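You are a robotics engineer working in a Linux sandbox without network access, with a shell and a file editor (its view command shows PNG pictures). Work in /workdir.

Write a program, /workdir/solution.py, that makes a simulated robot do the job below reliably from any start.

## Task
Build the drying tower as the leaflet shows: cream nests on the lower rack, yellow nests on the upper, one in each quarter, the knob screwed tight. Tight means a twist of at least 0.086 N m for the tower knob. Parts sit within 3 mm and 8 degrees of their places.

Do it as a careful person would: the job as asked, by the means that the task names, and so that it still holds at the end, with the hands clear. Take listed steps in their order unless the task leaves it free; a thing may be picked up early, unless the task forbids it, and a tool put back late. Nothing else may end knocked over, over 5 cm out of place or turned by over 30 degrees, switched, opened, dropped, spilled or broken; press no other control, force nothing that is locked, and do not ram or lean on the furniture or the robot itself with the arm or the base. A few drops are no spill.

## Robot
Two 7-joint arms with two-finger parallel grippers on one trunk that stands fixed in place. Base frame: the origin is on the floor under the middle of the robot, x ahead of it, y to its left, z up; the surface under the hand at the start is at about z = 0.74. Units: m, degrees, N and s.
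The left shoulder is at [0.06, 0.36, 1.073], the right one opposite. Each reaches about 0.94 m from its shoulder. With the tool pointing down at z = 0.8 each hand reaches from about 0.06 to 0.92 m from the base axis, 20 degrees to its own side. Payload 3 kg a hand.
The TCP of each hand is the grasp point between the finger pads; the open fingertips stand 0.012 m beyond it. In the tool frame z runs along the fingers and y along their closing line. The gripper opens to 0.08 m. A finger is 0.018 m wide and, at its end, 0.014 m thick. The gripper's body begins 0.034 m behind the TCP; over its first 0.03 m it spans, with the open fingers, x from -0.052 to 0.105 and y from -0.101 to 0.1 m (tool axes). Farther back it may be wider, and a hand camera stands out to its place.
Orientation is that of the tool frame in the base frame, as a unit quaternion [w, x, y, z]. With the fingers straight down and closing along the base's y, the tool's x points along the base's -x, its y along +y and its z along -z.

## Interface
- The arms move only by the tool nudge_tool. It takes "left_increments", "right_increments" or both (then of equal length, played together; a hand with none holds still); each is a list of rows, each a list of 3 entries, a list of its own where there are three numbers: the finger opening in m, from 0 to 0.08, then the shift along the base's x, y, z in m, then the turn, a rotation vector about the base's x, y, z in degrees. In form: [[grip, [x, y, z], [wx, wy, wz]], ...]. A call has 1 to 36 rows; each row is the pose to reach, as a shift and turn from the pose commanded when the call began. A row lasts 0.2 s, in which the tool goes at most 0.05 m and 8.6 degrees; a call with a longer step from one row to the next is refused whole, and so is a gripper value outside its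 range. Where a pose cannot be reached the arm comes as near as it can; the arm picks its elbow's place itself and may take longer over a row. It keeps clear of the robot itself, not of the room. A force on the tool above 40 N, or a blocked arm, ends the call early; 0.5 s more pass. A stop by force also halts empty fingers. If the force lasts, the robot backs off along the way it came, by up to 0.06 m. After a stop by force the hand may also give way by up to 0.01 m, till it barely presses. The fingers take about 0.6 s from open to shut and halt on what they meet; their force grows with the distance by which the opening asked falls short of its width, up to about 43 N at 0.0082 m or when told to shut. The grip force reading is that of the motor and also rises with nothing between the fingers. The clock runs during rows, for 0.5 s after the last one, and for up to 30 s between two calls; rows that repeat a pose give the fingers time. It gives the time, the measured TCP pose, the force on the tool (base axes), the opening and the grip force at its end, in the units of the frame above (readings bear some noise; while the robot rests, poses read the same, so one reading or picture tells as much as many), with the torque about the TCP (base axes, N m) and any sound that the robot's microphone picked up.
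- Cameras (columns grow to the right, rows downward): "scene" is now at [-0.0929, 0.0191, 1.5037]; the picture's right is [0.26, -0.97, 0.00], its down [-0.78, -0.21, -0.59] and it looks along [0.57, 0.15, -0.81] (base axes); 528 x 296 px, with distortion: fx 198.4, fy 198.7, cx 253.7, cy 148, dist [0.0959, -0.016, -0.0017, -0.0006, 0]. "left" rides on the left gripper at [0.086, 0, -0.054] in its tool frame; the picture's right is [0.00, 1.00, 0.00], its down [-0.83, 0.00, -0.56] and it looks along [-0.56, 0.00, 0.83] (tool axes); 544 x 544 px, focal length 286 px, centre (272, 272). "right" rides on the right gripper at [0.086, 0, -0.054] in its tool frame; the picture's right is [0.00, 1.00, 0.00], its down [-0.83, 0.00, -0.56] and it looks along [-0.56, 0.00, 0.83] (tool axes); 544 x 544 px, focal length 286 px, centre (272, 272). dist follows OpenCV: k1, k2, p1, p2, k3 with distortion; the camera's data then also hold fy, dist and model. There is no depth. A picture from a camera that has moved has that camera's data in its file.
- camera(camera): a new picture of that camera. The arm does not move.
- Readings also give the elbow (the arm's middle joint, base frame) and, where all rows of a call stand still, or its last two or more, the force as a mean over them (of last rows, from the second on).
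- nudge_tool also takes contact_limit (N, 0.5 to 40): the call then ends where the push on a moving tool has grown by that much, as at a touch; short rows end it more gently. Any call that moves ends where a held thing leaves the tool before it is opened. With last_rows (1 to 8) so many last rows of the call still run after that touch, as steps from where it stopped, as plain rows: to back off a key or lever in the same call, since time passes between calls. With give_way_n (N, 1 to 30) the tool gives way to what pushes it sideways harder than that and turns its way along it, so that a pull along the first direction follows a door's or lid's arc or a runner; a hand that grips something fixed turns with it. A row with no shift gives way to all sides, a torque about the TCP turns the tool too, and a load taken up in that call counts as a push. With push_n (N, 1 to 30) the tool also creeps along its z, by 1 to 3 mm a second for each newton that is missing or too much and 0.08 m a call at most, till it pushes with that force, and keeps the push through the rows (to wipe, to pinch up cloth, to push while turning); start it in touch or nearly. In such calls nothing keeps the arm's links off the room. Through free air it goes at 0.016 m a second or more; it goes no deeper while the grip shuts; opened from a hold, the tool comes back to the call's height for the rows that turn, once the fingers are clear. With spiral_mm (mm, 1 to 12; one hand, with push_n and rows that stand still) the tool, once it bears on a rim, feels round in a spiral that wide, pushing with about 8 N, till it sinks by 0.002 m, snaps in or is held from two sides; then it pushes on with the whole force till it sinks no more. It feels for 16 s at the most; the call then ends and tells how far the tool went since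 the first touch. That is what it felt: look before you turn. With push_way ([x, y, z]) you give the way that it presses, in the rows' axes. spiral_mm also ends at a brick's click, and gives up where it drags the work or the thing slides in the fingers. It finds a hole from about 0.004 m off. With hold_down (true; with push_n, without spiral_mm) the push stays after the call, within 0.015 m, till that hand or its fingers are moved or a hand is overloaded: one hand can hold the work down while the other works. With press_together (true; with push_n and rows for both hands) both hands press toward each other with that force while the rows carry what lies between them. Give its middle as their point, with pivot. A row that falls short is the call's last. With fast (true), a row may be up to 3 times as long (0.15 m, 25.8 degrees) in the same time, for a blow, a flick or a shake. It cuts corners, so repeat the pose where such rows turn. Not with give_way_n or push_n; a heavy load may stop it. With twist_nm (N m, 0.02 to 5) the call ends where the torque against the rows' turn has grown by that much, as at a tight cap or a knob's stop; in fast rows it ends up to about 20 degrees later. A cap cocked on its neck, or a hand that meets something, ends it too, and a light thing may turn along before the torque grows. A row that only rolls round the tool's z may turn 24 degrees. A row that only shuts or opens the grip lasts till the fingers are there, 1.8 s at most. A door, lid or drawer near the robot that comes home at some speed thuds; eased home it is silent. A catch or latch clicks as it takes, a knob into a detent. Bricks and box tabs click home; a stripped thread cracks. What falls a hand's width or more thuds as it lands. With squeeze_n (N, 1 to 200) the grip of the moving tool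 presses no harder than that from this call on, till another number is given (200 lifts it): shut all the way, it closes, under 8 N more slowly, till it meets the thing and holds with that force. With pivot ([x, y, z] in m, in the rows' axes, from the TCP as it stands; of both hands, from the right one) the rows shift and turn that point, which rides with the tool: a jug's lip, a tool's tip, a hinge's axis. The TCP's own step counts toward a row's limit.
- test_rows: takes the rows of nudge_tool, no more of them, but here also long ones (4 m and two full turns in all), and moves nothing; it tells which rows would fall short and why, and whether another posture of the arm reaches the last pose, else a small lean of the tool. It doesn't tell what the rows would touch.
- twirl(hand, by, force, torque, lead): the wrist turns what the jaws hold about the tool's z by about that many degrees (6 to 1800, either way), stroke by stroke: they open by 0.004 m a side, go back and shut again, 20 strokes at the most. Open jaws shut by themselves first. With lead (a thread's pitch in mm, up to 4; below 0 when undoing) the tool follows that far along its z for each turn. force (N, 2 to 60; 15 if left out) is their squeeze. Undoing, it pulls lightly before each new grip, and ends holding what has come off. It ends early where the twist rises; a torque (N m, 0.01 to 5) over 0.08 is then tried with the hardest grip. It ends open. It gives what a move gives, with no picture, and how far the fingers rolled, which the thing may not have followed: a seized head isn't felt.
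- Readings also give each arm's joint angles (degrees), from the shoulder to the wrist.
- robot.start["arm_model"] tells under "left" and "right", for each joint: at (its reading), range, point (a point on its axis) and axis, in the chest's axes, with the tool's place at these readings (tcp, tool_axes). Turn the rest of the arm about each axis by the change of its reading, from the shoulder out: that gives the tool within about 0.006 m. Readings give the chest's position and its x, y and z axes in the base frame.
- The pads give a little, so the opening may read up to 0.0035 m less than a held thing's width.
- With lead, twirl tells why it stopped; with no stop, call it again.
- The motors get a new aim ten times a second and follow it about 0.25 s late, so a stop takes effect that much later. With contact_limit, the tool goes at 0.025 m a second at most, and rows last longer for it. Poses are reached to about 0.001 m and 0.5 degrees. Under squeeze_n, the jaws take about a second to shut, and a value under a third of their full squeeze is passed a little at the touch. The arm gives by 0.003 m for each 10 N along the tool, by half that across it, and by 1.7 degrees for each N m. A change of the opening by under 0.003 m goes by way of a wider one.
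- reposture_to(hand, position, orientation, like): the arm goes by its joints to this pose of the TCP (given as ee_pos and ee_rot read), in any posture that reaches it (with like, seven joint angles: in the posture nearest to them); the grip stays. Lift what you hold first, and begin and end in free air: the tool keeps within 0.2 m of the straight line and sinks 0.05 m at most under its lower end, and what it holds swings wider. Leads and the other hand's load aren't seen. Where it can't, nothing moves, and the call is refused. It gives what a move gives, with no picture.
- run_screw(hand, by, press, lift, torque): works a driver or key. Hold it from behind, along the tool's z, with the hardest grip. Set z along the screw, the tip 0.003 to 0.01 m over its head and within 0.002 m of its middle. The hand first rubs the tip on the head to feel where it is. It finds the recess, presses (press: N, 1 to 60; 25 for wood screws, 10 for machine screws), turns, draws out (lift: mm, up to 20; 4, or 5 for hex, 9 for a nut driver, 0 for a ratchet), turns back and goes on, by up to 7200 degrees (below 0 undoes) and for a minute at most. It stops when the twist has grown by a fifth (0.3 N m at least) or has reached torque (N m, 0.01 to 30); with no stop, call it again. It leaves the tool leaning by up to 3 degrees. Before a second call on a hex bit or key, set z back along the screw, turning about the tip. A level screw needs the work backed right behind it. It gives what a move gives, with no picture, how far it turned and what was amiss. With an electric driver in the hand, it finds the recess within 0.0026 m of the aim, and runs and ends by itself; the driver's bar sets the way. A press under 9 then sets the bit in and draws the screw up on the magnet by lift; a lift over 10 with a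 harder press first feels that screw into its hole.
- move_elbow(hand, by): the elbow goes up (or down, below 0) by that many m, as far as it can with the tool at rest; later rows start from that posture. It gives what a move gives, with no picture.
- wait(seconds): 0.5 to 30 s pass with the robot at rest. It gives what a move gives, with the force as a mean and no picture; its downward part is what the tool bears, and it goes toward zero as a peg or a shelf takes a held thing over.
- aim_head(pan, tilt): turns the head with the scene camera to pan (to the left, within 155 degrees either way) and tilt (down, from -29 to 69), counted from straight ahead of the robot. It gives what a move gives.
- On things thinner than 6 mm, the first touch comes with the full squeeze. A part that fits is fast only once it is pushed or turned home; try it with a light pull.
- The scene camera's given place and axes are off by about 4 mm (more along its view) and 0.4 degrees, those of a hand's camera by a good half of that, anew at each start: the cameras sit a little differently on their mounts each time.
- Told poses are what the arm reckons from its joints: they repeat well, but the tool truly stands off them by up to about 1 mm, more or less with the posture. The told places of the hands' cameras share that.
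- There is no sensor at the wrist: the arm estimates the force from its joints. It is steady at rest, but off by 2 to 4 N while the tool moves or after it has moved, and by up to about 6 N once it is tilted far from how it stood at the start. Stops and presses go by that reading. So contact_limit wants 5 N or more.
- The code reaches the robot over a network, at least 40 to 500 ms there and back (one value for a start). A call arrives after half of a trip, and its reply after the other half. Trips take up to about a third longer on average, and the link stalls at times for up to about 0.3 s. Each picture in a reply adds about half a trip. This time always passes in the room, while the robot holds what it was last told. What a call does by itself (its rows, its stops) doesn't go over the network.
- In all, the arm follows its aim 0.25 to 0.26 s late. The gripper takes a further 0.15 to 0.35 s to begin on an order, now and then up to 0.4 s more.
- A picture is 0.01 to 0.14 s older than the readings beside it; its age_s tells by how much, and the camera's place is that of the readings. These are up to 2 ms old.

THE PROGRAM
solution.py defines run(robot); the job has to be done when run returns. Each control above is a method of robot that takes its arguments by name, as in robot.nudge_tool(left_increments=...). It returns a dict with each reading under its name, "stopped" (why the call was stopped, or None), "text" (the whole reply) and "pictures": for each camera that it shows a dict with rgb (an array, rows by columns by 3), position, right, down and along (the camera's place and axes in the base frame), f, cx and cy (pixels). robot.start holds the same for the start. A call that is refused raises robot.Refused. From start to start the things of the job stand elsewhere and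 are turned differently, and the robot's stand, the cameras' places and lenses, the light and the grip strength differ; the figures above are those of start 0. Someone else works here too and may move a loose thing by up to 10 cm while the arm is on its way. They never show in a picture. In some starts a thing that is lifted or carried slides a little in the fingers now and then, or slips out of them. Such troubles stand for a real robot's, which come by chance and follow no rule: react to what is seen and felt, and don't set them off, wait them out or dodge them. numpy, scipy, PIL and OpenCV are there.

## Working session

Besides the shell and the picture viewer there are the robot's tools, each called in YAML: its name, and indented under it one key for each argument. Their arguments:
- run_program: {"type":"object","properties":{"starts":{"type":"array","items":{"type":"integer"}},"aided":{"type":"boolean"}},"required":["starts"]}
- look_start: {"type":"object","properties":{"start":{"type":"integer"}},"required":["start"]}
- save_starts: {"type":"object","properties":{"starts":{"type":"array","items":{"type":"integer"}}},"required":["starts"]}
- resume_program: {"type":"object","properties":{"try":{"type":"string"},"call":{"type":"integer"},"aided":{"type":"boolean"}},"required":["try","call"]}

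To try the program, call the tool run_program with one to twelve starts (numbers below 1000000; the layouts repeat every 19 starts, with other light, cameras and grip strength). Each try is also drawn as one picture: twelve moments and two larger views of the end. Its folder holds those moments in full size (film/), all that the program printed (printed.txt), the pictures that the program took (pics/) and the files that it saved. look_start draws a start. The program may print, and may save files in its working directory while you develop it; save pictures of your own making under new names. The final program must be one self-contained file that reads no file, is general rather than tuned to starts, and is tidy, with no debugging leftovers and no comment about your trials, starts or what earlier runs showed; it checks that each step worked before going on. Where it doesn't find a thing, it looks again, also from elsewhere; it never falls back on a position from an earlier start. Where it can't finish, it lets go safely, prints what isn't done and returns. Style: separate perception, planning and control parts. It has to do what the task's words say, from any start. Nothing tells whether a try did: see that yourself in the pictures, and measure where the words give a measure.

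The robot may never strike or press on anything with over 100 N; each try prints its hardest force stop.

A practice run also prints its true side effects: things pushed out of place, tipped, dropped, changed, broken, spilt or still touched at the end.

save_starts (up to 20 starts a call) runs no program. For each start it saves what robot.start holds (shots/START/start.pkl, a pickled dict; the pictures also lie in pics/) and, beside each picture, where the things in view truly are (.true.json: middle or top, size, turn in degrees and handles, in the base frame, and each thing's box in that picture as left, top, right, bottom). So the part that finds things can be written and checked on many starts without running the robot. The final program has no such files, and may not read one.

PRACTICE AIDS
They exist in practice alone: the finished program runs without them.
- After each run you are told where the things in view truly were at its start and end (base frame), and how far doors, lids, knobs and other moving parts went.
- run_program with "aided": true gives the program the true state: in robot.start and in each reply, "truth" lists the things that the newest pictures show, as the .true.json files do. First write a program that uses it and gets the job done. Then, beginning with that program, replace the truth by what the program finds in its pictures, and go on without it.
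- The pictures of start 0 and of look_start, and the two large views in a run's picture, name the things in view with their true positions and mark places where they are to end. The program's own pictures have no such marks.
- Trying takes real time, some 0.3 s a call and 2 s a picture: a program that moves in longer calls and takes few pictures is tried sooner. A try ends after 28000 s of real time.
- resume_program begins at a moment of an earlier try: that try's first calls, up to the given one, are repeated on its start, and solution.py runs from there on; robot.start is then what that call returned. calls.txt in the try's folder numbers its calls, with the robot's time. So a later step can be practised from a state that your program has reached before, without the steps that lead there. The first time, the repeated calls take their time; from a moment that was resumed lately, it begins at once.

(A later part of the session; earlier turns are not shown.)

```bash
cd /workdir; cat src/0_head.py src/1_perception.py
```

```text
"""Builds the drying tower: foot, rack, four cream nests, spacer, rack, four yellow nests, knob.

The file has five parts: the kit, perception, planning, control and the job itself.
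Lengths are in metres and angles in degrees, in the robot's base frame unless noted.
"""
from dataclasses import dataclass, field, replace
from itertools import combinations, product

import cv2
import numpy as np
from scipy.optimize import least_squares
from scipy.spatial.transform import Rotation

# ======================================================================================
# The kit
# ======================================================================================

TABLE = 0.74
UP = np.array([0.0, 0.0, 1.0])


@dataclass(frozen=True, eq=False)
class Kind:
    """A sort of part: how it looks and how it is gripped."""
    name: str
    count: int
    body: tuple       # stacked cylinders as (radius, bottom, top) over the part's underside
    grip_z: float     # height of the TCP over the underside
    width: float      # between the shut fingers
    opening: float    # of the fingers on their way down
    squeeze: float    # N

    @property
    def radius(self):
        return max(r for r, _, _ in self.body)

    @property
    def height(self):
        return max(top for _, _, top in self.body)


FOOT = Kind('foot', 1, ((0.070, 0.0025, 0.016), (0.062, 0.0, 0.024)), 0.086, 0.010, 0.050, 35)
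RACK = Kind('rack', 2, ((0.090, 0.0, 0.020),), 0.020, 0.027, 0.050, 25)
CREAM = Kind('cream nest', 4, ((0.0255, 0.004, 0.0135), (0.023, 0.0, 0.016)), 0.0155, 0.050, 0.068, 3)
YELLOW = replace(CREAM, name='yellow nest')
SPACER = Kind('spacer', 1, ((0.0128, 0.0, 0.034),), 0.033, 0.025, 0.046, 15)
KNOB = Kind('knob', 1, ((0.0103, 0.0, 0.017), (0.017, 0.017, 0.0295), (0.0126, 0.017, 0.034)),
            0.026, 0.0335, 0.054, 15)
ROD = Kind('rod', 0, ((0.005, 0.024, 0.111),), 0, 0, 0, 0)      # fixed in the foot
KINDS = (FOOT, RACK, CREAM, YELLOW, SPACER, KNOB)
NESTS = (CREAM, YELLOW)
LEAFLET_ORDER = (FOOT, RACK, *[CREAM] * 4, SPACER, RACK, *[YELLOW] * 4, KNOB)

ROD_TIP = TABLE + ROD.height
THREAD_PITCH_MM = 1.25
TIGHT_TWIST = 0.16            # N m: well over what counts as tight, and under what turns the whole tower
RACK_INSIDE, RACK_FLOOR, HUB_RADIUS = 0.0844, 0.0045, 0.0145
SPOKE_HALF_WIDTH, SPOKE_TOP = 0.0025, 0.0105
NEST_CIRCLE = 0.0525          # the leaflet has the nests this far out, midway between two spokes


@dataclass(eq=False)
class Part:
    """A part with the place of its underside's middle and its orientation."""
    kind: Kind
    pos: np.ndarray
    rot: Rotation = field(default_factory=Rotation.identity)

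    @property
    def xy(self):
        return self.pos[:2]

    @property
    def yaw(self):
        return yaw_of(self.rot.apply([1, 0, 0]))

    @property
    def axis(self):
        return self.rot.apply(UP)

    @property
    def middle(self):
        return self.pos + self.axis * self.kind.height / 2

    @property
    def tilt(self):
        return np.degrees(np.arccos(np.clip(self.axis[2], -1, 1)))

    @property
    def askew(self):
        return self.tilt > 2

    @property
    def span(self):
        """The heights of its lowest and highest points."""
        sin, cos = np.hypot(*self.axis[:2]), self.axis[2]
        rims = [self.pos[2] + z * cos + side * radius * sin
                for radius, *ends in self.kind.body for z in ends for side in (-1, 1)]
        return min(rims), max(rims)


def flipped(part):
    """The same body with its ends swapped."""
    return Part(part.kind, part.pos + part.axis * part.kind.height, part.rot * tip(0, 180))


def turn(yaw):
    return Rotation.from_euler('z', yaw, degrees=True)


def tip(yaw, tilt):
    """Tips the upright by tilt toward the heading yaw."""
    return Rotation.from_euler('ZY', [yaw, tilt], degrees=True)


def heading(yaw):
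    return np.array([np.cos(np.radians(yaw)), np.sin(np.radians(yaw))])


def yaw_of(vector):
    return np.degrees(np.arctan2(vector[1], vector[0]))


def wrap(angle, period=360):
    return (angle + period / 2) % period - period / 2


def apart(a, b):
    """Level distance between points, or arrays of them."""
    return np.linalg.norm(np.asarray(a)[..., :2] - np.asarray(b)[..., :2], axis=-1)


def at_height(xy, z):
    return np.array([xy[0], xy[1], z])


# ======================================================================================
# Perception
# ======================================================================================

def ramp(value, zero, one):
    return np.clip((value - zero) / (one - zero), 0, 1)


# How much a pixel looks like each part, from log(red/green) and log(blue/green) counted from
# the table's paint. A rack is known by its mesh.
COLOURS = {
    FOOT: lambda r, b: ramp(r, 0.17, 0.37) * ramp(r, 0.85, 0.70) * ramp(b, -0.55, -0.35) * ramp(b, 0.30, 0.18),
    RACK: lambda r, b: ramp(r + b, 0.50, 1.00) * ramp(r, 0.40, 0.55) * ramp(r - b, 1.10, 0.90),
    CREAM: lambda r, b: ramp(r, 0.12, 0.21) * ramp(r + b, 0.45, 0.33) * ramp(r - b, 0.72, 0.58) * ramp(b, 0.20, 0.10),
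    YELLOW: lambda r, b: ramp(b, -0.45, -0.95) * ramp(r, 0.15, 0.30),
    SPACER: lambda r, b: ramp(b, -0.12, -0.32) * ramp(r, 0.28, 0.10),
    KNOB: lambda r, b: ramp(r, 0.55, 0.85) * ramp(r - b, 0.60, 0.85) * ramp(b, -0.40, -0.20),
    'table': lambda r, b: ramp(r, 0.20, 0.12) * ramp(r, -0.25, -0.15) * ramp(np.abs(b), 0.22, 0.14),
}

AREA_CORNER, AREA_SIZE = np.array([0.15, -0.65]), np.array([0.95, 1.45])      # where the hands can work


@dataclass
class Lens:
    """What is learnt about one hand camera: its shift and turn on the mount, and its colour cast."""
    mount: np.ndarray = field(default_factory=lambda: np.zeros(6))
    paint: np.ndarray = field(default_factory=lambda: np.zeros(2))


class View:
    """One picture of a hand camera, with its geometry."""

    def __init__(self, picture, lens, tcp, opening):
        self.lens, self.tcp = lens, tcp
        self.focal = float(picture['f'])
        self.centre = np.array([picture['cx'], picture['cy']]) - 0.5
        self.told_origin = np.array(picture['position'], float)
        axes = np.array([picture['right'], picture['down'], picture['along']], float).T
        self.told_axes = Rotation.from_matrix(axes).as_matrix()
        rgb = np.asarray(picture['rgb'], np.float32)[..., :3]
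        self.light = np.log(rgb.sum(2) + 12)
        logs = np.log(cv2.GaussianBlur(rgb, (0, 0), 0.9) + 3)
        self.chroma = logs[..., [0, 2]] - logs[..., [1]]
        self.chroma[rgb[..., :2].min(2) >= 245] = (0.08, -0.22)      # overexposed: of all parts only cream gets so bright
        rows, columns = np.indices(self.light.shape)
        down, side = (rows - self.centre[1]) / self.focal, np.abs(columns - self.centre[0]) / self.focal
        between_fingers = side < (opening / 2 - 0.004) / 0.108
        self.clear = (down < 0.22) | (between_fingers & (down < 0.70))
        self.shades = {}
        self.set_mount(lens.mount)

    def set_mount(self, mount, sway=np.zeros(6)):
        """Places the camera; sway is a shift and turn of the whole hand from its told pose."""
        lean = Rotation.from_rotvec(sway[3:]).as_matrix()
        self.axes = lean @ self.told_axes @ Rotation.from_rotvec(mount[3:]).as_matrix()
        self.origin = self.tcp + sway[:3] + lean @ (self.told_origin + self.told_axes @ mount[:3] - self.tcp)

    def paint(self):
        """The table's colour in this picture; the light is not the same all over the table."""
        chroma = self.chroma[self.clear][::7]
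        table = chroma[np.abs(chroma - self.lens.paint).max(1) < 0.15]
        return np.median(table, axis=0) if len(table) > 1000 else self.lens.paint

    def shade(self, colour):
        if colour not in self.shades:
            red, blue = np.moveaxis(self.chroma - self.paint(), 2, 0)
            self.shades[colour] = COLOURS[colour](red, blue).astype(np.float32)
        return self.shades[colour]

    def small_parts(self):
        """Where nests, spacer or knob are, any of which may hide a rack."""
        if 'small' not in self.shades:
            blobs = (sum(self.shade(kind) for kind in (CREAM, YELLOW, SPACER, KNOB)) > 0.6).astype(np.uint8)
            self.shades['small'] = cv2.dilate(cv2.morphologyEx(blobs, cv2.MORPH_OPEN, disc(5)), disc(2)) > 0
        return self.shades['small']

    def project(self, points):
        local = (points - self.origin) @ self.axes
        return local[..., :2] / np.maximum(local[..., 2:], 1e-3) * self.focal + self.centre

    def rays(self, pixels):
        flat = (pixels - self.centre) / self.focal
        rays = np.concatenate([flat, np.ones_like(flat[..., :1])], -1) @ self.axes.T
        return rays / np.linalg.norm(rays, axis=-1, keepdims=True)

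    def on_table(self, pixels):
        rays = self.rays(pixels)
        return self.origin + rays * (TABLE - self.origin[2]) / rays[..., 2:]

    def sample(self, image, points):
        """The image's values at a grid of points in space; zero outside the picture."""
        pixels = self.project(points).astype(np.float32)
        return cv2.remap(image.astype(np.float32), pixels[..., 0], pixels[..., 1], cv2.INTER_LINEAR)


def level_grid(corner, size, cell, z):
    """Points of a level grid, indexed [x, y]."""
    x, y = np.meshgrid(*(c + np.arange(0, s, cell) for c, s in zip(corner, size)), indexing='ij')
    return np.dstack([x, y, np.full_like(x, z)])


def disc(radius):
    return cv2.getStructuringElement(cv2.MORPH_ELLIPSE, (2 * round(radius) + 1,) * 2)


# ---- Camera calibration from the table's own pattern ----

def measure_paint(views):
    chroma = np.concatenate([view.chroma[view.clear][::7] for view in views])
    return np.median(chroma[(chroma[:, 0] < 0) & (np.abs(chroma[:, 1] + 0.25) < 0.3)], axis=0)


def table_matches(views):
    """Pixels that show the same speck of the table top, for each pair of views."""
    corner, cell = views[0].tcp[:2] - 0.3, 0.001
    grid = level_grid(corner, (0.6, 0.6), cell, TABLE)
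    plans = []
    for view in views:
        light = view.sample(view.light, grid)
        specks = cv2.GaussianBlur(light, (0, 0), 1.2) - cv2.GaussianBlur(light, (0, 0), 6)
        bare = (view.sample(view.shade('table') * view.clear, grid) > 0.5).astype(np.uint8)
        bare = cv2.erode(cv2.morphologyEx(bare, cv2.MORPH_CLOSE, disc(6)), disc(14))
        plans.append((np.clip(128 + 600 * specks, 0, 255).astype(np.uint8), bare))
    matches = []
    for i, j in combinations(range(len(views)), 2):
        (first, bare_first), (second, bare_second) = plans[i], plans[j]
        start = cv2.goodFeaturesToTrack(first, 60, 0.01, 12, mask=bare_first & bare_second, blockSize=9)
        if start is None:
            continue
        there, found, _ = cv2.calcOpticalFlowPyrLK(first, second, start, None, maxLevel=2)
        back, returned, _ = cv2.calcOpticalFlowPyrLK(second, first, there, None, maxLevel=2)
        good = (found & returned).ravel().astype(bool) & (apart(back, start).ravel() < 0.3)
        spots = [np.c_[corner + p[good, 0, ::-1] * cell, np.full(good.sum(), TABLE)] for p in (start, there)]
        matches.append((i, j, views[i].project(spots[0]), views[j].project(spots[1])))
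    return matches


def calibrate(views):
    """Sets the lens that these views share. Returns the median miss of the matches, in pixels."""
    lens = views[0].lens
    lens.paint = measure_paint(views)
    stand = [next(k for k, other in enumerate(views) if np.linalg.norm(other.tcp - view.tcp) < 0.01)
             for view in views]
    spread = np.r_[[0.004] * 3, [0.006] * 3, np.tile([0.0006] * 3 + [0.003] * 3, max(stand) + 1)]
    errors = np.zeros(len(spread))

    def misses(errors):
        values = (errors * spread).reshape(-1, 6)
        for view, k in zip(views, stand):
            view.set_mount(values[0], values[1 + k])
        return np.concatenate([(views[j].project(views[i].on_table(a)) - b).ravel() for i, j, a, b in matches])

    def residuals(errors):
        scaled = misses(errors) / tolerance
        return np.r_[0.4 * np.sign(scaled) * np.sqrt(np.log1p(scaled ** 2)), errors]

    for view in views:
        view.shades.clear()
    for tolerance in (2.0, 0.5, 0.3):
        matches = table_matches(views)
        if sum(len(match[2]) for match in matches) < 40:
            return np.inf
        errors = least_squares(residuals, errors, max_nfev=20).x
        miss = np.median(np.abs(misses(errors)))
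    lens.mount = (errors * spread)[:6]
    for view in views:
        view.set_mount(lens.mount)
    return miss


# ---- Parts: their outlines along the camera's rays, and fitting these to a picture ----

def in_frame_of(part, view, rays):
    axes = part.rot.as_matrix()
    return (view.origin - part.pos) @ axes, rays @ axes


def off_cylinder(origin, rays, radius, bottom, top):
    """By how much each ray misses a cylinder round the z axis; negative where it hits."""
    (x, y, z), (dx, dy, dz) = origin - UP * (bottom + top) / 2, rays.T
    sin, cos = np.hypot(dx, dy) + 1e-9, np.abs(dz) + 1e-9
    across = np.abs(x * dy - y * dx) / sin
    along = np.abs(z * sin - (x * dx + y * dy) * dz / sin) - sin * (top - bottom) / 2
    off_rim = np.hypot(np.maximum(along, 0) / cos, across) - radius
    off_end = np.maximum(across - radius, along - cos * np.sqrt(np.maximum(radius ** 2 - across ** 2, 0)))
    return np.where(np.abs(off_rim) < np.abs(off_end), off_rim, off_end)


def off_body(part, view, rays):
    origin, rays = in_frame_of(part, view, rays)
    return np.min([off_cylinder(origin, rays, *cylinder) for cylinder in part.kind.body], axis=0)


def off_colour(part, view, rays):
    """By how much each ray misses what is seen of the part in its own colour."""
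    if part.kind is not RACK:
        return off_body(part, view, rays)
    origin, rays = in_frame_of(part, view, rays)
    slope = rays[:, :2] / np.minimum(rays[:, 2:], -1e-6)
    floor, spokes, rim = (origin[:2] + slope * (z - origin[2]) for z in (RACK_FLOOR, SPOKE_TOP, RACK.height))
    off_spokes = np.maximum(np.minimum(floor, spokes), -np.maximum(floor, spokes)).min(1) - SPOKE_HALF_WIDTH
    return np.max([np.hypot(*floor.T) - RACK_INSIDE, np.hypot(*rim.T) - RACK_INSIDE,
                   -off_cylinder(origin, rays, HUB_RADIUS, RACK_FLOOR, RACK.height), -off_spokes], axis=0)


@dataclass
class Patch:
    """The usable pixels round a part in one picture."""
    view: View
    rays: np.ndarray
    colour: np.ndarray
    table: np.ndarray
    seen: float       # share of the part that is in the picture and not hidden

    def near_outline(self, part, reach):
        near = np.flatnonzero(np.abs(off_colour(part, self.view, self.rays)) < reach)
        near = near[::len(near) // 3000 + 1]
        return Patch(self.view, self.rays[near], self.colour[near], self.table[near], self.seen)

    def misfit(self, part, blur):
        return 0.5 - 0.5 * np.tanh(off_colour(part, self.view, self.rays) / blur) - self.colour

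    def rate(self, part, edge):
        """The part's match, share seen and share of table round it."""
        off, outline = off_colour(part, self.view, self.rays), off_body(part, self.view, self.rays)
        inside, outside = (off < -edge) & (off > -0.008), (off > edge) & (off < 0.004 + edge)
        return (share(self.colour, inside) - share(self.colour, outside), self.seen,
                share(self.table, (outline > 0.003) & (outline < 0.012)))


def share(values, where):
    return values[where].mean() if where.any() else 0.0


def patch_round(part, view, covers):
    reach = part.kind.radius + 0.015
    box = part.rot.apply(list(product((-reach, reach), (-reach, reach), (-0.01, part.kind.height + 0.01)))) + part.pos
    corners = np.clip(view.project(box), -300, 850)
    low, high = corners.min(0).astype(int), corners.max(0).astype(int) + 1
    step = max(1, int(np.sqrt(np.prod(high - low) / 15000)))
    pixels = np.mgrid[low[0]:high[0]:step, low[1]:high[1]:step].reshape(2, -1).T
    rays = view.rays(pixels)
    inside = np.clip(pixels, 0, np.array(view.clear.shape[::-1]) - 1)
    index = inside[:, 1], inside[:, 0]
    usable = (inside == pixels).all(1) & view.clear[index]
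    for cover in covers:
        usable &= off_body(cover, view, rays) > 0.002
    body = off_body(part, view, rays) < 0
    seen = (body & usable).sum() / max(body.sum(), 1)
    if part.kind is RACK:
        usable &= ~view.small_parts()[index]
    return Patch(view, rays[usable], view.shade(part.kind)[index][usable], view.shade('table')[index][usable], seen)


@dataclass
class Sighting:
    part: Part
    match: float      # 1 where the colour fills the outline and ends at it
    seen: float
    on_table: float   # share of table top round the outline
    distance: float

    @property
    def good(self):
        return self.match > 0.72 and self.seen > 0.3

    def bears_out(self, part, within):
        """Whether a part that was expected is there."""
        return self.match > 0.5 and self.seen > 0.2 and np.linalg.norm(self.part.pos - part.pos) < within


def quality(sighting):
    return sighting.match + 0.3 * sighting.seen - 0.3 * sighting.distance


# The ways in which a guess may be off, as rows of a likely shift and turn in the base frame.
MOVES = np.diag([0.01, 0.01, 0.01, 0.15, 0.15, 0.15])
UP_AND_DOWN = MOVES[[2]]


def level_moves(kind):
    return MOVES[[0, 1, 5] if kind is RACK else [0, 1]]


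def moved(part, change):
    rot = Rotation.from_rotvec(change[3:]) * part.rot
    return Part(part.kind, part.middle + change[:3] - rot.apply(UP) * part.kind.height / 2, rot)


def fit(part, *views, covers=(), moves=None):
    """Moves a guess till its outline fits the pictures. Covers are parts that may hide it."""
    moves = level_moves(part.kind) if moves is None else moves
    guess, amounts = part, np.zeros(len(moves))
    distance = max(np.linalg.norm(part.pos - view.origin) for view in views)
    pixel = distance / views[0].focal
    for blur in (0.003, 0.0015, max(0.0005, pixel)):
        patches = [patch_round(part, view, covers) for view in views]
        edges = [patch.near_outline(part, 4 * blur) for patch in patches]
        if min(len(edge.rays) for edge in edges) < 30:
            return Sighting(part, 0, 0, 0, distance)

        def residuals(amounts):
            trial = moved(guess, amounts @ moves)
            return np.concatenate([edge.misfit(trial, blur) for edge in edges] + [0.5 * amounts])

        amounts = least_squares(residuals, amounts, loss='soft_l1', f_scale=0.3, xtol=1e-3, max_nfev=15).x
        part = moved(guess, amounts @ moves)
    return Sighting(part, *np.mean([patch.rate(part, max(0.001, pixel)) for patch in patches], axis=0), distance)


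def rod_shows(rack, view):
    """Whether the rod stands out of a held rack's hub, hiding the mesh behind it."""
    heights = RACK.height + np.linspace(0.006, 0.011, 6)
    points = rack.pos + np.outer(heights, rack.rot.apply(UP))
    return view.sample(view.shade(RACK), points[None]).mean() < 0.4


def with_spokes(part, view):
    """A rack turned about its axis so that its spokes lie as in the picture; any other part as it is."""
    if part.kind is not RACK:
        return part
    angles, radii = np.meshgrid(np.radians(np.arange(360)), np.arange(0.022, 0.07, 0.002))
    ring = np.dstack([radii * np.cos(angles), radii * np.sin(angles), np.full_like(radii, 0.007)])
    ring = part.pos + ring @ part.rot.as_matrix().T
    wood = view.sample((1 - view.shade(RACK)) * view.clear * ~view.small_parts(), ring).reshape(-1, 90).sum(0)
    return replace(part, rot=part.rot * turn(np.argmax(sum(np.roll(wood, k) for k in range(-3, 4)))))


def detect(kind, view, base=TABLE, covers=()):
    """All sightings of such parts that stand at the height base."""
    cell = 0.0025
    grid = level_grid(AREA_CORNER, AREA_SIZE, cell, base + kind.height / 2)
    colour = view.sample(view.shade(kind) * view.clear, grid)
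    inner, outer = disc(kind.radius / cell), disc(kind.radius / cell * 1.4)
    within, whole = (cv2.filter2D(colour, -1, kernel.astype(np.float32), borderType=cv2.BORDER_CONSTANT)
                     for kernel in (inner, outer))
    score = within / inner.sum() - (whole - within) / (outer.sum() - inner.sum())
    sightings = []
    for _ in range(kind.count + 3):
        peak = np.unravel_index(np.argmax(score), score.shape)
        if score[peak] < 0.3:
            break
        score[apart(grid, grid[peak]) < 1.5 * kind.radius + 0.005] = 0
        sighting = fit(with_spokes(Part(kind, at_height(grid[peak], base)), view), view, covers=covers)
        if sighting.good:
            sightings.append(sighting)
    return sightings


def support(part, views, covers):
    """How well a part matches in all pictures that should show it. A far or partial view counts for little."""
    sightings = [fit(part, view, covers=covers) for view in views if patch_round(part, view, covers).seen > 0.4]
    weights = [sighting.seen ** 4 / sighting.distance ** 2 for sighting in sightings]
    matches = [sighting.match * (apart(sighting.part.pos, part.pos) < 0.015) for sighting in sightings]
    return np.dot(matches, weights) / (sum(weights) + 0.3)


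def confirmed(sightings, views, covers):
    """The parts that the other pictures bear out, best first."""
    parts = []
    for sighting in sorted(sightings, key=quality, reverse=True):
        part = sighting.part
        if all(other.kind is not part.kind or np.linalg.norm(other.pos - part.pos) > 0.018 for other in parts):
            parts.append(part)
    rated = sorted(((support(part, views, covers), part) for part in parts), key=lambda pair: -pair[0])
    return [part for rating, part in rated if rating > 0.68]


def find_on_table(kind, views, covers):
    sightings = [sighting for view in views for sighting in detect(kind, view, covers=covers)]
    return confirmed([sighting for sighting in sightings if sighting.on_table > 0.3], views, covers)


def find_in_rack(kind, rack, views, covers):
    sightings = [sighting for view in views for sighting in detect(kind, view, rack.pos[2] + RACK_FLOOR, covers)]
    inside = RACK_INSIDE - kind.radius + 0.008
    return confirmed([sighting for sighting in sightings if apart(sighting.part.pos, rack.pos) < inside], views, covers)


# ---- Parts that have fallen, and may lie any way up on anything ----

def colour_votes(kind, views, known, corner, size, cell):
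    """Points in space, with how much the pictures show there of a part's colour that the known parts do not explain."""
    grids = [level_grid(corner, size, cell, TABLE + z) for z in np.arange(0.01, 0.14, 2 * cell)]
    kernel = disc(0.6 * kind.radius / cell).astype(np.float32)
    kernel /= kernel.sum()
    votes, voters = np.zeros((2, len(grids), *grids[0].shape[:2]), np.float32)
    for view in views:
        colour = view.shade(kind) * view.clear * ~hidden_by([part for part in known if part.kind is kind], view)
        for level, grid in enumerate(grids):
            votes[level] += cv2.filter2D(view.sample(colour, grid), -1, kernel)
            voters[level] += cv2.filter2D(view.sample(view.clear, grid), -1, kernel)
    return np.reshape(grids, (-1, 3)), (votes / (voters + 0.5)).ravel()


def centre_of_votes(points, votes, reach):
    peak = np.argmax(votes)
    near = (np.linalg.norm(points - points[peak], axis=1) < reach) & (votes > 0.85 * votes[peak])
    return points[near].mean(0)


def likely_spots(kind, views, known, room):
    """Where a missing part may be, within the room that was free while no part was missing."""
    points, votes = colour_votes(kind, views, known, AREA_CORNER, AREA_SIZE, 0.005)
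    votes, spots = votes * (room.gap(points) > 0.005), []
    while len(spots) < 3 and votes.max() > 0.35:
        spots.append(centre_of_votes(points, votes, kind.radius + 0.02))
        votes[apart(points, spots[-1]) < kind.radius + 0.03] = 0
    return spots


def find_any_way_up(kind, spot, views, known):
    """The part near a spot, from close pictures that one hand took; or None."""
    points, votes = colour_votes(kind, views, known, spot[:2] - 0.03, (0.06, 0.06), 0.003)
    votes *= np.abs(points[:, 2] - spot[2]) < 0.04
    if votes.max() < 0.3:
        return None
    middle = spot if kind is RACK else centre_of_votes(points, votes, 0.04)
    tilts = {RACK: (20,), KNOB: (45, 90, 135)}.get(kind, (45, 90))
    rots = [tip(0, 0), tip(0, 180 if kind is KNOB else 0)] + [tip(*way) for way in product(range(0, 360, 60), tilts)]
    covers = [part for part in known if part.kind in (kind, ROD) and apart(part.pos, middle) > 0.012]
    sightings = []
    for rot in rots:
        guess = with_spokes(Part(kind, middle - rot.apply(UP) * kind.height / 2, rot), views[0])
        sightings.append(fit(guess, *views, covers=covers, moves=MOVES))
    found = max(sightings, key=lambda sighting: sighting.match).part
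    if found.axis[2] < 0 and kind is not KNOB:      # the others are alike at both ends
        found = flipped(found)
    sighting = fit(with_spokes(found, views[0]), *views, covers=covers, moves=MOVES)
    if sighting.part.tilt < (3 if kind is RACK else 12):
        upright = Part(kind, sighting.part.middle - UP * kind.height / 2, turn(sighting.part.yaw))
        sighting = fit(upright, *views, covers=covers, moves=np.vstack([level_moves(kind), UP_AND_DOWN]))
    return sighting.part if sighting.match > 0.55 else None


# ---- Everything else on and round the table ----

def hidden_by(parts, view):
    """The pixels that these parts cover, with a margin."""
    pixels = np.indices(view.clear.shape)[::-1, ::2, ::2].reshape(2, -1).T
    rays = view.rays(pixels)
    hidden = np.zeros(len(rays), np.uint8)
    for part in parts:
        hidden |= off_body(part, view, rays) < 0.006
    size = view.clear.shape[::-1]
    return cv2.resize(hidden.reshape(size[1] // 2, -1), size, interpolation=cv2.INTER_NEAREST) > 0


def accounted_for(view, parts):
    """The pixels that show the table top or one of these parts."""
    return (hidden_by(parts, view) | (view.shade('table') > 0.5)) & view.clear


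class Room:
    """Free space, in level slices: what a camera has seen the table through, and all above that."""
    CELL, STEP, LEVELS = 0.005, 0.02, 15

    def __init__(self, views, parts):
        masks = [accounted_for(view, parts) for view in views]
        self.grid = level_grid(AREA_CORNER, AREA_SIZE, self.CELL, TABLE)
        free = np.zeros(self.grid.shape[:2], np.uint8)
        self.slices = []
        for level in range(self.LEVELS):
            for view, mask in zip(views, masks):
                free |= view.sample(mask, self.grid + UP * level * self.STEP) > 0.5
            free = cv2.morphologyEx(cv2.morphologyEx(free, cv2.MORPH_CLOSE, disc(2)), cv2.MORPH_OPEN, disc(3))
            if level == 0:
                self.bare = self.depth(free)
                free |= self.overhang(free)
            self.slices.append(self.depth(free))
        self.slices = np.array(self.slices + [np.ones(free.shape)])

    def overhang(self, top):
        """The cells that a hand may hang over: a strip round the table, and all on the robot's side."""
        if not top.any():
            return top
        table = cv2.fillConvexPoly(np.zeros_like(top), cv2.convexHull(cv2.findNonZero(top)), 1)
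        near_edge = np.median(top.argmax(0)[top.any(0)])
        depth = self.depth(table)
        return ((depth < 0.015) & (depth > -0.05)) | (np.arange(len(top)) < near_edge + 3)[:, None]

    def depth(self, inside):
        """How far each cell is inside a region; negative outside."""
        inner, outer = (cv2.distanceTransform(mask, cv2.DIST_L2, 5) for mask in (inside, 1 - inside))
        return np.where(inside, inner - 0.5, 0.5 - outer) * self.CELL

    def cell(self, points):
        index = np.rint((points[..., :2] - AREA_CORNER) / self.CELL).astype(int)
        return tuple(np.moveaxis(np.clip(index, 0, np.array(self.bare.shape) - 1), -1, 0))

    def gap(self, points):
        level = np.clip((points[..., 2] - TABLE) // self.STEP, 0, self.LEVELS).astype(int)
        return self.slices[(level, *self.cell(points))]

    def strangers(self, view, parts, xy, reach):
        """Whether the picture shows an unknown thing near a place, where the table was bare."""
        grid = level_grid(xy - reach, (2 * reach, 2 * reach), 0.002, TABLE)
        unknown = view.sample(view.clear & ~accounted_for(view, parts), grid) > 0.5
        unknown &= (self.bare[self.cell(grid)] > 0.015) & (apart(grid, xy) < reach)
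        return cv2.erode(unknown.astype(np.uint8), disc(5), borderValue=0).any()
```

```bash
cd /workdir; cat src/2_planning.py
```

```text
# ======================================================================================
# Planning
#
# A pose of a hand is [x, y, z, yaw, lean] of its TCP; most functions take arrays of them.
# At yaw 0 the camera is on the robot's side. The hand leans about its closing line, toward
# its camera where lean is over 0.
# ======================================================================================

SIDE = {'left': 1, 'right': -1}
FINGERS_DOWN = Rotation.from_quat([0, 1, 0, 0])
WIDE_OPEN = 0.08
HIGH = TABLE + 0.32           # a hand at this height passes over all that stands on the table
HOVER = 0.05                  # a hand looks from this far over the place where it will grip or let go
LEAST_GAP, SAFE_GAP, GOOD_GAP = 0.003, 0.011, 0.015
LOWEST_OVER_ROD = ROD_TIP - 0.029      # any lower, and the rod's tip would meet the hand
NEST_GRIP_IN_RACK = 0.020     # keeps the fingertips over the spokes and the camera's stalk over the rod
NEST_OPENING_IN_RACK = 0.060
FALLEN_GRIP = 0.0245          # along a fallen part's axis: high enough for the hand to lean over as it stands it up
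LEAN_RANGE = (-56, 22)        # beyond these the hand or its camera meets the table


@dataclass
class World:
    """What is known."""
    tower: list = field(default_factory=list)
    loose: list = field(default_factory=list)
    room: Room = None
    open_room: Room = None                            # the room as it was when last no part was lost
    setbacks: list = field(default_factory=list)      # hands and poses at which something went wrong

    @property
    def rod(self):
        return Part(ROD, self.tower[0].pos)

    @property
    def parts(self):
        return self.loose + self.tower + ([self.rod] if self.tower else [])

    @property
    def deck(self):
        """The top rack, or the foot before there is one."""
        return [part for part in self.tower if part.kind in (FOOT, RACK)][-1]

    @property
    def deck_nests(self):
        return [part for part in self.tower if part.kind in NESTS and part.pos[2] > self.deck.pos[2]]

    @property
    def deck_colour(self):
        return (None, CREAM, YELLOW)[sum(part.kind is RACK for part in self.tower)]

    @property
    def stack_top(self):
        return max(part.pos[2] + part.kind.height for part in self.tower if part.kind not in NESTS)

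    @property
    def missing(self):
        """The kinds of part that the tower still lacks, in the leaflet's order."""
        kinds = list(LEAFLET_ORDER)
        for part in self.tower:
            kinds.remove(part.kind)
        return kinds

    @property
    def next_kind(self):
        return next(iter(self.missing), None)

    @property
    def lost(self):
        """The kinds of part that are neither on the tower nor known to lie anywhere."""
        return [kind for kind in KINDS if self.missing.count(kind) > sum(part.kind is kind for part in self.loose)]

    def admit(self, parts):
        for part in parts:
            if part.kind in self.lost and not any(overlap(part, other) for other in self.loose + self.tower):
                self.loose.append(part)

    def add_to_tower(self, part):
        """Counts a part as done; one on the rod is taken to sit exactly in its place."""
        self.loose = [other for other in self.loose if other is not part]
        self.tower.append(part if part.kind in NESTS else replace(seat(self, part.kind), rot=part.rot))

    def on_rod(self, part):
        return apart(part.middle, self.rod.pos) < 0.015 and part.kind is not FOOT

    def on_deck(self, part):
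        return apart(part.middle, self.rod.pos) < RACK_INSIDE and part.span[0] > self.deck.pos[2] + 0.001

    def move_tower(self, deck):
        """Takes over a new measurement of the deck for the whole tower and what lies on it."""
        old = replace(self.deck)
        swing = turn(wrap(deck.yaw - old.yaw, 90))
        for part in self.tower + [part for part in self.loose if self.on_deck(part)]:
            part.pos = at_height(deck.xy, old.pos[2]) + swing.apply(part.pos - old.pos)
        self.deck.rot = swing * old.rot

    def shift_tower(self, xy):
        self.move_tower(replace(self.deck, pos=at_height(xy, self.deck.pos[2])))


# ---- What an arm can reach ----

def shoulder(hand):
    return np.array([0.06, 0.36 * SIDE[hand], 1.073])


def make_poses(pos, yaws, lean=0.0):
    poses = np.zeros((len(yaws), 5))
    poses[:, :3], poses[:, 3], poses[:, 4] = pos, yaws, lean
    return poses


def raised(poses, by):
    return poses + np.array([0, 0, by, 0, 0])


def orientation(poses):
    return Rotation.from_euler('ZY', poses[..., 3:] * [1, -1], degrees=True) * FINGERS_DOWN


def bearing(hand, poses):
    return yaw_of((poses[..., :2] - shoulder(hand)[:2]).T)


def wrist_turn(hand, poses):
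    """How far the last joint is from the middle of its range."""
    return poses[..., 3] - bearing(hand, poses) + 45 * SIDE[hand]


def unwound(hand, poses):
    """The same poses, with the yaw that the wrist can take."""
    poses, twist = np.array(poses, float), wrist_turn(hand, poses)
    poses[..., 3] += wrap(twist) - twist
    return poses


def stretch(hand, poses):
    """The distance from the shoulder to the wrist."""
    along = orientation(poses).apply(UP)
    arm = poses[..., :3] - 0.207 * along - shoulder(hand)
    return np.hypot((arm * along).sum(-1), np.linalg.norm(np.cross(arm, along), axis=-1) - 0.088)


def reaches(hand, poses):
    length, most_turn = stretch(hand, poses), np.where(np.abs(poses[..., 4]) > 40, 100, 154)
    return ((length > 0.24) & (length < 0.705) & (np.abs(wrist_turn(hand, poses)) < most_turn) &
            (SIDE[hand] * poses[..., 1] > -0.2))


def parking(hand):
    return np.array([0.38, 0.44 * SIDE[hand], HIGH, 0, 0])


def staging(hand, pose):
    """A high, upright pose on the arm's way out to a pose, with the wrist already turned for it."""
    return np.r_[shoulder(hand)[:2] + 0.5 * heading(bearing(hand, pose)), HIGH, pose[3], 0]


def easy_joints(hand, pose):
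    """Roughly the joint angles for a pose with the elbow up."""
    out = bearing(hand, pose)
    return np.array([-SIDE[hand] * out, 0, 0, 130, 0, 55, SIDE[hand] * (pose[3] - out)])


# ---- How near a hand comes to things ----

def plate(xs, ys, z):
    xs, ys = (np.linspace(low, high, int((high - low) / 0.012) + 2) for low, high in (xs, ys))
    return [(x, y, z) for x in xs for y in ys]


def circle(radius, z):
    angles = np.linspace(0, 2 * np.pi, int(radius * 420) + 4, endpoint=False)
    return [(radius * np.cos(a), radius * np.sin(a), z) for a in angles]


HAND_BODY = np.array(
    plate((-0.021, 0.021), (-0.101, 0.101), -0.034) + plate((-0.052, -0.028), (-0.016, 0.016), -0.043) +
    plate((0.070, 0.105), (-0.023, 0.023), -0.036) + plate((0.030, 0.062), (-0.016, 0.016), -0.068) +
    [(x, y, -0.07) for x in (-0.032, 0.032) for y in np.linspace(-0.1, 0.1, 11)] +
    circle(0.05, -0.11) + circle(0.06, -0.19))
WRIST = np.array(circle(0.14, -0.24))      # counts only for a hand that leans far over
FINGER = np.array([(x, y, z) for x in (-0.009, 0.009)
                   for y, z in ((0, 0.012), (0.015, 0.012), (0.016, -0.008), (0.028, -0.021))])


def hand_points(opening, load=None):
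    """Points on the underside of the hand and of its load, in the tool's frame."""
    finger = FINGER + [0, opening / 2, 0]
    points = [HAND_BODY, finger, finger * [1, -1, 1]]
    if load is not None:
        rings = [point for radius in np.arange(load.kind.radius, 0, -0.018) for point in circle(radius, 0)]
        points.append(load.rot.apply(rings + circle(load.kind.radius, load.kind.height)) + load.pos)
    return np.concatenate(points)


def overlap(a, b):
    """Whether two sightings must be of the same thing."""
    level = apart(a.middle, b.middle)
    if (a.kind is RACK) != (b.kind is RACK):
        return abs(a.span[0] - b.span[0]) < 0.002 and level < 0.07
    return abs(a.middle[2] - b.middle[2]) < 0.012 and level < a.kind.radius + b.kind.radius - 0.015


def solids(part):
    """A part as upright tubes round its middle: inner radius, outer radius and the height of the top."""
    if part.askew:
        return [(-1, np.hypot(part.kind.radius, part.kind.height / 2), part.span[1])]
    if part.kind is RACK:
        tubes = [(RACK_INSIDE, RACK.radius, RACK.height), (-1, HUB_RADIUS, RACK.height), (-1, RACK.radius, RACK_FLOOR)]
    else:
        tubes = [(-1, part.kind.radius, part.kind.height)]
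    return [(inner, outer, part.pos[2] + top) for inner, outer, top in tubes]


def clearance(world, poses, points, ignore=()):
    """For each pose, the least gap between these points of the hand and anything else."""
    if np.abs(poses[:, 4]).min() > 40:
        points = np.concatenate([points, WRIST])
    placed = points @ orientation(poses).as_matrix().transpose(0, 2, 1) + poses[:, None, :3]
    gaps = np.where(placed[..., 2] < TABLE + 0.002, -1, world.room.gap(placed)).min(1)
    for part in world.parts:
        near = apart(poses, part.pos) < part.kind.radius + 0.3
        if near.any() and part not in ignore and part.kind not in ignore:
            out, z = apart(placed[near], part.middle), placed[near, :, 2]
            for inner, outer, top in solids(part):
                gap = np.maximum(np.maximum(out - outer, inner - out), z - top).min(1)
                gaps[near] = np.minimum(gaps[near], gap)
    return gaps


@dataclass
class Option:
    cost: float
    hand: str
    pose: np.ndarray
    gap: float


def best(options):
    return min((option for option in options if option), key=lambda option: option.cost, default=None)


def best_pose(world, hand, poses, points, ignore=(), lift=HOVER, near_yaw=None):
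    """The roomiest and least strained of these poses, or None if none will do."""
    poses = unwound(hand, poses)
    poses = poses[reaches(hand, poses) & reaches(hand, raised(poses, lift))]
    if not len(poses):
        return None
    gaps = clearance(world, poses, points, ignore)
    swing = wrist_turn(hand, poses) if near_yaw is None else poses[:, 3] - near_yaw
    costs = (100 * np.maximum(GOOD_GAP - gaps, 0) + 15 * np.maximum(0.035 - gaps, 0) + np.abs(poses[:, 4]) / 40 +
             20 * np.maximum(stretch(hand, poses) - 0.675, 0) + np.abs(swing) / 900)
    for failed in (pose for side, pose in world.setbacks if side == hand):
        costs += (apart(poses, failed) < 0.03) & (np.abs(wrap(poses[:, 3] - failed[3])) < 50)
    return best(Option(cost, hand, pose, gap) for cost, pose, gap in zip(costs, poses, gaps) if gap >= LEAST_GAP)


# ---- Where to grip, and where things go ----

ALL_YAWS = np.arange(0, 360, 10)


def stands_on_table(part):
    return not part.askew and part.pos[2] < TABLE + RACK_FLOOR / 2


def in_rack(part):
    return part.kind in NESTS and not stands_on_table(part)


def opening_for(part):
    return NEST_OPENING_IN_RACK if in_rack(part) else part.kind.opening


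def grip_point(part, lean=0.0):
    height = NEST_GRIP_IN_RACK if in_rack(part) else part.kind.grip_z
    return part.pos + UP * (height + 0.008 * abs(np.sin(np.radians(lean))))


def grip_yaws(part):
    """A rack is taken by its hub with the fingers between the spokes, the others any way round."""
    if part.kind is RACK:
        return part.yaw + np.arange(45, 360, 90)
    return np.arange(0, 360, 5) if in_rack(part) else ALL_YAWS


def lowest_grip(part):
    """The lowest place for the TCP with a part on the tower."""
    point = grip_point(part)
    return point if part.kind in NESTS else at_height(point, max(point[2], LOWEST_OVER_ROD))


def grasp(world, part, hand, leans=(0, 12, -12, -24, -35), near_yaw=None):
    points = hand_points(opening_for(part))
    if world.on_rod(part):
        return best_pose(world, hand, make_poses(lowest_grip(part), grip_yaws(part)), points, [part, ROD])
    if part.askew:
        return righting_grasp(world, part, hand)
    ignore, choice = [part, ROD] if part.kind is FOOT else [part], None
    for lean in leans:
        if choice is None or choice.cost > abs(lean) / 40 + 0.3:
            poses = make_poses(grip_point(part, lean), grip_yaws(part), lean)
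            choice = best([choice, best_pose(world, hand, poses, points, ignore, near_yaw=near_yaw)])
    return choice


def upright_lean(axis):
    """The lean at which a load stands upright, from its axis in the tool's frame."""
    return np.degrees(np.arctan2(-axis[0], -axis[2]))


def tilt_left(load):
    """How far a load stays from upright when the hand leans as far as it can."""
    needed = upright_lean(load.axis)
    return abs(needed - np.clip(needed, *LEAN_RANGE))


def either_end_up(part):
    return [part, flipped(part)] if part.kind not in (KNOB, RACK) and part.tilt > 45 else [part]


def righting_grasp(world, fallen, hand):
    """A grasp of a fallen part from which the hand can best lean over to stand it up."""
    kind, options = fallen.kind, []
    yaws = np.r_[yaw_of(fallen.axis) + np.array([0, 180]), grip_yaws(fallen)[::1 if kind is RACK else 3]]
    for part, yaw, lean in product(either_end_up(fallen), yaws, (22, 12, 0, -12, -24, -35)):
        point = part.pos + part.axis * (kind.grip_z + 0.002 if kind in NESTS else FALLEN_GRIP) + UP * 0.008 * (part.tilt > 135)
        lowest = part.span[0] + 0.0155 + 0.008 * abs(np.sin(np.radians(lean)))
        poses = make_poses(at_height(point, max(point[2], lowest)), [yaw], lean)
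        load = replace(part, rot=orientation(poses[0]).inv() * part.rot)
        if abs(load.axis[1]) < 0.15 and (kind is not RACK or abs(upright_lean(load.axis)) < 16):
            option = best_pose(world, hand, poses, hand_points(opening_for(part)), [fallen])
            over_spoke = kind is RACK and abs(wrap(yaw - part.yaw, 90)) < 25
            options.append(option and replace(option, cost=option.cost + tilt_left(load) / 8 + over_spoke))
    return best(options)


def seat(world, kind, yaw=0):
    """Where the next part belongs. For a nest, yaw tells the quarter."""
    deck = world.deck
    if kind in NESTS:
        diagonal = yaw + wrap(deck.yaw + 45 - yaw, 90)
        return Part(kind, at_height(deck.xy + NEST_CIRCLE * heading(diagonal), deck.pos[2] + RACK_FLOOR))
    return Part(kind, at_height(deck.xy, world.stack_top), turn(deck.yaw if deck.kind is RACK else 0))


def is_seated(world, part):
    """Whether a part is the next one for the rod, and sits on it as it should."""
    if part.kind is not world.next_kind or part.askew or not world.on_rod(part):
        return False
    in_line = part.kind is not RACK or world.deck.kind is FOOT or abs(wrap(part.yaw - world.deck.yaw, 90)) < 4
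    return in_line and abs(part.pos[2] - world.stack_top) < 0.004


def placing(world, kind, hand, near_yaw=None):
    """The best pose for this hand to put the next part on the tower."""
    if kind in NESTS:       # with the camera toward the rod, which is taller than the hand's other side
        yaws = [yaw for yaw in world.deck.yaw + np.arange(45, 360, 90)
                if all(apart(seat(world, kind, yaw).pos, other.pos) > 2 * kind.radius + 0.002
                       for other in world.deck_nests + [part for part in world.loose if in_rack(part)])]
    else:
        yaws = grip_yaws(seat(world, kind))
    targets = [seat(world, kind, yaw) for yaw in yaws]
    if not targets:
        return None
    poses = make_poses([lowest_grip(target) for target in targets], yaws)
    ignore = [] if kind in NESTS else [ROD, *world.tower]
    return best_pose(world, hand, poses, hand_points(opening_for(targets[0])), ignore, near_yaw=near_yaw)


def next_grasp(world):
    """Which loose part goes on next, and how it is taken."""
    kind, choices = world.next_kind, []
    for part, hand in product([part for part in world.loose if part.kind is kind and not part.askew], SIDE):
        rest = replace(world, loose=[other for other in world.loose if other is not part])
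        place = placing(rest, kind, hand)
        upright = place and grasp(world, part, hand, leans=(0,), near_yaw=place.pose[3])
        option = upright or grasp(world, part, hand)
        if option:
            cost = option.cost + (0 if upright else 1.5) - (9 if world.on_deck(part) else 0)
            choices.append((cost + apart(part.pos, world.deck.pos), part, option))
    return min(choices, key=lambda choice: choice[0])[1:] if choices else (None, None)


def nest_viewpoints(world, nest, hand, near_yaw):
    """Poses over a nest on the tower, turned to either side so that the rod does not hide it; best first."""
    over, options = at_height(nest.pos, max(nest.pos[2] + 0.07, ROD_TIP - 0.012)), []
    for swing in (-40, 40):
        poses = make_poses(over, [yaw_of(nest.xy - world.deck.xy) + swing])
        options.append(best_pose(world, hand, poses, hand_points(NEST_OPENING_IN_RACK), lift=0, near_yaw=near_yaw))
    return sorted(filter(None, options), key=lambda option: option.cost)


def close_viewpoints(world, kind, spot, hand):
    """Two poses over a spot, well turned from each other; or none."""
    points = hand_points(WIDE_OPEN)
    for rise, lean in product(np.array([0.045, 0.09, 0.14]) + kind.radius, (0, -24)):
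        first = best_pose(world, hand, make_poses(spot + UP * rise, ALL_YAWS, lean), points, lift=0)
        for swing in (90, 55) if first else ():
            poses = make_poses(spot + UP * rise, first.pose[3] + np.array([-swing, swing]), lean)
            second = best_pose(world, hand, poses, points, lift=0, near_yaw=first.pose[3])
            if second:
                return [replace(first, cost=first.cost + 20 * rise), second]
    return []


# ---- Where the tower is built, and what has to make way ----

def settled(world, part):
    """A part put exactly on the rod, table or rack that it was measured to be about on."""
    if part.kind is KNOB and apart(part.middle, world.rod.pos) < 0.01:
        return Part(KNOB, at_height(world.rod.pos, part.middle[2] - KNOB.height / 2))
    if part.kind is SPACER and 60 < part.tilt < 120 and part.span[0] < TABLE + 0.003:
        rot = tip(yaw_of(part.axis), 90)
        return Part(SPACER, at_height(part.middle, TABLE + SPACER.radius) - rot.apply(UP) * SPACER.height / 2, rot)
    floors = [TABLE] + [rack.pos[2] + RACK_FLOOR for rack in world.parts
                        if rack.kind is RACK and apart(rack.pos, part.pos) < RACK_INSIDE]
    floor = min(floors, key=lambda z: abs(z - part.pos[2]))
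    rests = not part.askew and abs(floor - part.pos[2]) < 0.004
    return replace(part, pos=at_height(part.pos, floor)) if rests else part


def astray(world):
    """Loose parts that neither stand on the table nor are near their place on the tower; highest first."""
    def near_place(part):
        if part.kind is KNOB:      # it may be screwed on, so it is never pulled off a full stack
            return world.on_rod(part) and RACK not in world.missing
        return part.kind is world.deck_colour and world.on_deck(part) and not part.askew

    parts = [part for part in world.loose if not (stands_on_table(part) or near_place(part))]
    return sorted(parts, key=lambda part: -part.span[1])


def off_track(points, start, end):
    run = end[:2] - start[:2]
    along = np.clip((points[..., :2] - start[:2]) @ run / (run @ run + 1e-9), 0, 1)
    return apart(points, start[:2] + along[..., None] * run)


def crowds(part, foot, site):
    """Whether a part lies in the foot's way to a site, or under the racks there."""
    return (off_track(part.pos, foot.pos, site) < FOOT.radius + part.kind.radius + 0.008 or
            apart(part.pos, site) < RACK.radius + part.kind.radius + 0.007)


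def choose_site(world):
    """A place for the tower with room for the hands and in reach of both; if it can be, where the foot is."""
    foot, room = world.tower[0], world.room

    def suits(xy, spare):
        point = np.concatenate([xy, np.full_like(xy[..., :1], TABLE + 0.06)], -1)
        reach = np.maximum(*(apart(xy, shoulder(hand)) for hand in SIDE))
        return ((reach < 0.735 - spare) & (np.abs(xy[..., 1]) < 0.14) & (room.gap(point) > 0.135 + spare) &
                (room.bare[room.cell(point)] > FOOT.radius + spare))

    if suits(foot.xy, 0):
        return foot.xy
    cells = room.grid[::2, ::2, :2].reshape(-1, 2)
    sites = cells[suits(cells, 0.012)]

    def effort(site):
        return 8 * apart(site, foot.pos) + sum(
            crowds(part, foot, site) * (3 if part.kind is RACK else 1) for part in world.loose)

    return min(sites, key=effort, default=foot.xy)


def with_next_rack(world, site):
    """The world as it will be with the tower at this site and one more rack on it."""
    tower = [replace(part, pos=part.pos + at_height(site - world.deck.xy, 0)) for part in world.tower]
    return replace(world, tower=tower + [Part(RACK, at_height(site, world.stack_top))])


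def in_the_way(world, site):
    """Loose parts that hinder the next rack, or that could not be taken once it is on."""
    future = with_next_rack(world, site)

    def hemmed_in(part):
        options = (grasp(future, part, hand, leans=(lean,)) for lean, hand in product((0, 12, -12, -24), SIDE))
        return apart(part.pos, site) < 0.22 and not any(option and option.gap > SAFE_GAP for option in options)

    last_rack = sum(part.kind is RACK for part in world.loose) == 1
    return [part for part in world.loose if stands_on_table(part) and not (last_rack and part.kind is RACK)
            and (crowds(part, world.tower[0], site) or hemmed_in(part))]


def setting_lean(load):
    """The lean at which a load stands most nearly upright, and still comes down before the hand does."""
    points = hand_points(load.kind.opening)
    for lean in np.linspace(np.clip(upright_lean(load.axis), *LEAN_RANGE), 0, 12):
        rot = orientation(np.array([0, 0, 0, 0, lean]))
        if rot.apply(points)[:, 2].min() > Part(load.kind, rot.apply(load.pos), rot * load.rot).span[0] + 0.0022:
            break
    return lean


def poses_holding(load, pos, yaws):
    """Poses that stand a load, given in the tool's frame, at pos: upright, or as nearly as the hand can lean."""
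    poses = make_poses(pos, yaws, setting_lean(load))
    poses[:, :3] -= orientation(poses).apply(load.pos)
    return raised(poses, -Part(load.kind, np.zeros(3), orientation(poses[0]) * load.rot).span[0])


def resting_place(world, hand, load, near, site, takers, taken=()):
    """A pose to set a load down on the table, where one of the takers will get it with an upright hand."""
    kind, room = load.kind, world.room
    cells = room.grid[::3, ::3].reshape(-1, 3)
    leaning = abs(upright_lean(load.axis)) > 40
    fits = ((room.bare[room.cell(cells)] > kind.radius + (0.04 if leaning else 0.015)) &
            (off_track(cells, world.tower[0].pos, site) > FOOT.radius + kind.radius + 0.02) &
            (apart(cells, site) > max(0.165, RACK.radius + kind.radius + 0.02)) &
            (np.min([apart(cells, shoulder(taker)) for taker in takers], axis=0) < 0.74) &
            (apart(cells, shoulder(hand)) < 0.76))
    for spot, radius in [(other.middle, other.kind.radius) for other in world.loose] + [(spot, 0.03) for spot in taken]:
        fits &= apart(cells, spot) > radius + kind.radius + 0.025
    future = with_next_rack(world, site) if world.next_kind is RACK else world
    options, spare = [], []
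    for spot in sorted(cells[fits], key=lambda cell: apart(cell, near))[::2]:
        down = best_pose(world, hand, poses_holding(load, spot, ALL_YAWS), hand_points(kind.opening))
        up = down and best(grasp(future, Part(kind, spot), taker, leans=(0,)) for taker in takers)
        spare.append(down)
        if up and up.gap > SAFE_GAP:
            options.append(replace(down, cost=down.cost + up.cost + 2 * apart(spot, near)))
            if len(options) == 12:
                break
    return best(options) or best(spare)


def calibration_pose(room, hand):
    """A low place over much bare table, where the hand can turn all round."""
    world = World(room=room)
    cells = room.grid[::6, ::6].reshape(-1, 3)
    bare = cv2.blur((room.bare > 0).astype(np.float32), (61, 61))[room.cell(cells)]
    cells = cells[np.argsort(0.3 * np.abs(apart(cells, shoulder(hand)) - 0.52) - bare)]
    for height, cell in product((0.17, 0.25), cells[:150]):
        poses = make_poses(cell + UP * height, np.arange(0, 360, 30))
        if 0.35 < stretch(hand, poses[0]) < 0.6 and SIDE[hand] * cell[1] > -0.1:
            if clearance(world, poses, hand_points(WIDE_OPEN)).min() > 0.03:
                return poses[0]
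    return np.array([0.5, 0.15 * SIDE[hand], HIGH, 0, 0])


# ---- Ways from pose to pose ----

def in_steps(waypoints, length, angle):
    """Poses along straight legs from the first waypoint on, as a list for each leg."""
    legs = []
    for start, end in zip(waypoints, waypoints[1:]):
        change = end - start
        count = int(np.ceil(max(np.linalg.norm(change[:3]) / length, np.linalg.norm(change[3:]) / angle, 0.01)))
        legs.append(start + np.outer(np.arange(1, count + 1) / count, change))
    return legs


def route(world, hand, start, end, points):
    """Waypoints for the lowest clear way: up, across (drawn back if need be) and down."""
    wanted = min(GOOD_GAP, clearance(world, np.array([start, end]), points).min() - 0.002)
    floor, fallback = max(start[2], end[2]), (-np.inf, [end])
    heights = [floor] + [z for z in TABLE + np.array([0.11, 0.14, 0.17, 0.20, 0.32]) if z > floor + 0.005]
    ways = sorted(product(heights, (0, 0.07, 0.14), (0, 0.07, 0.14)), key=lambda way: 2 * way[0] + way[1] + way[2])
    for z, back_start, back_end in ways:
        first, last = raised(start, z - start[2]), raised(end, z - end[2])
        corners = [start, first, first - [back_start, 0, 0, 0, 0], last - [back_end, 0, 0, 0, 0], last, end]
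        corners = [b for a, b in zip(corners, corners[1:]) if np.abs(b - a).max() > 1e-4] or [end]
        poses = np.concatenate(in_steps([start] + corners, 0.015, 7))
        length = stretch(hand, poses)
        if length.max() < max(0.708, length[0] + 0.002) and length.min() > 0.23:
            gap = clearance(world, poses, points).min()
            if gap >= wanted:
                return corners
            fallback = max(fallback, (gap, corners), key=lambda option: option[0])
    return fallback[1]
```

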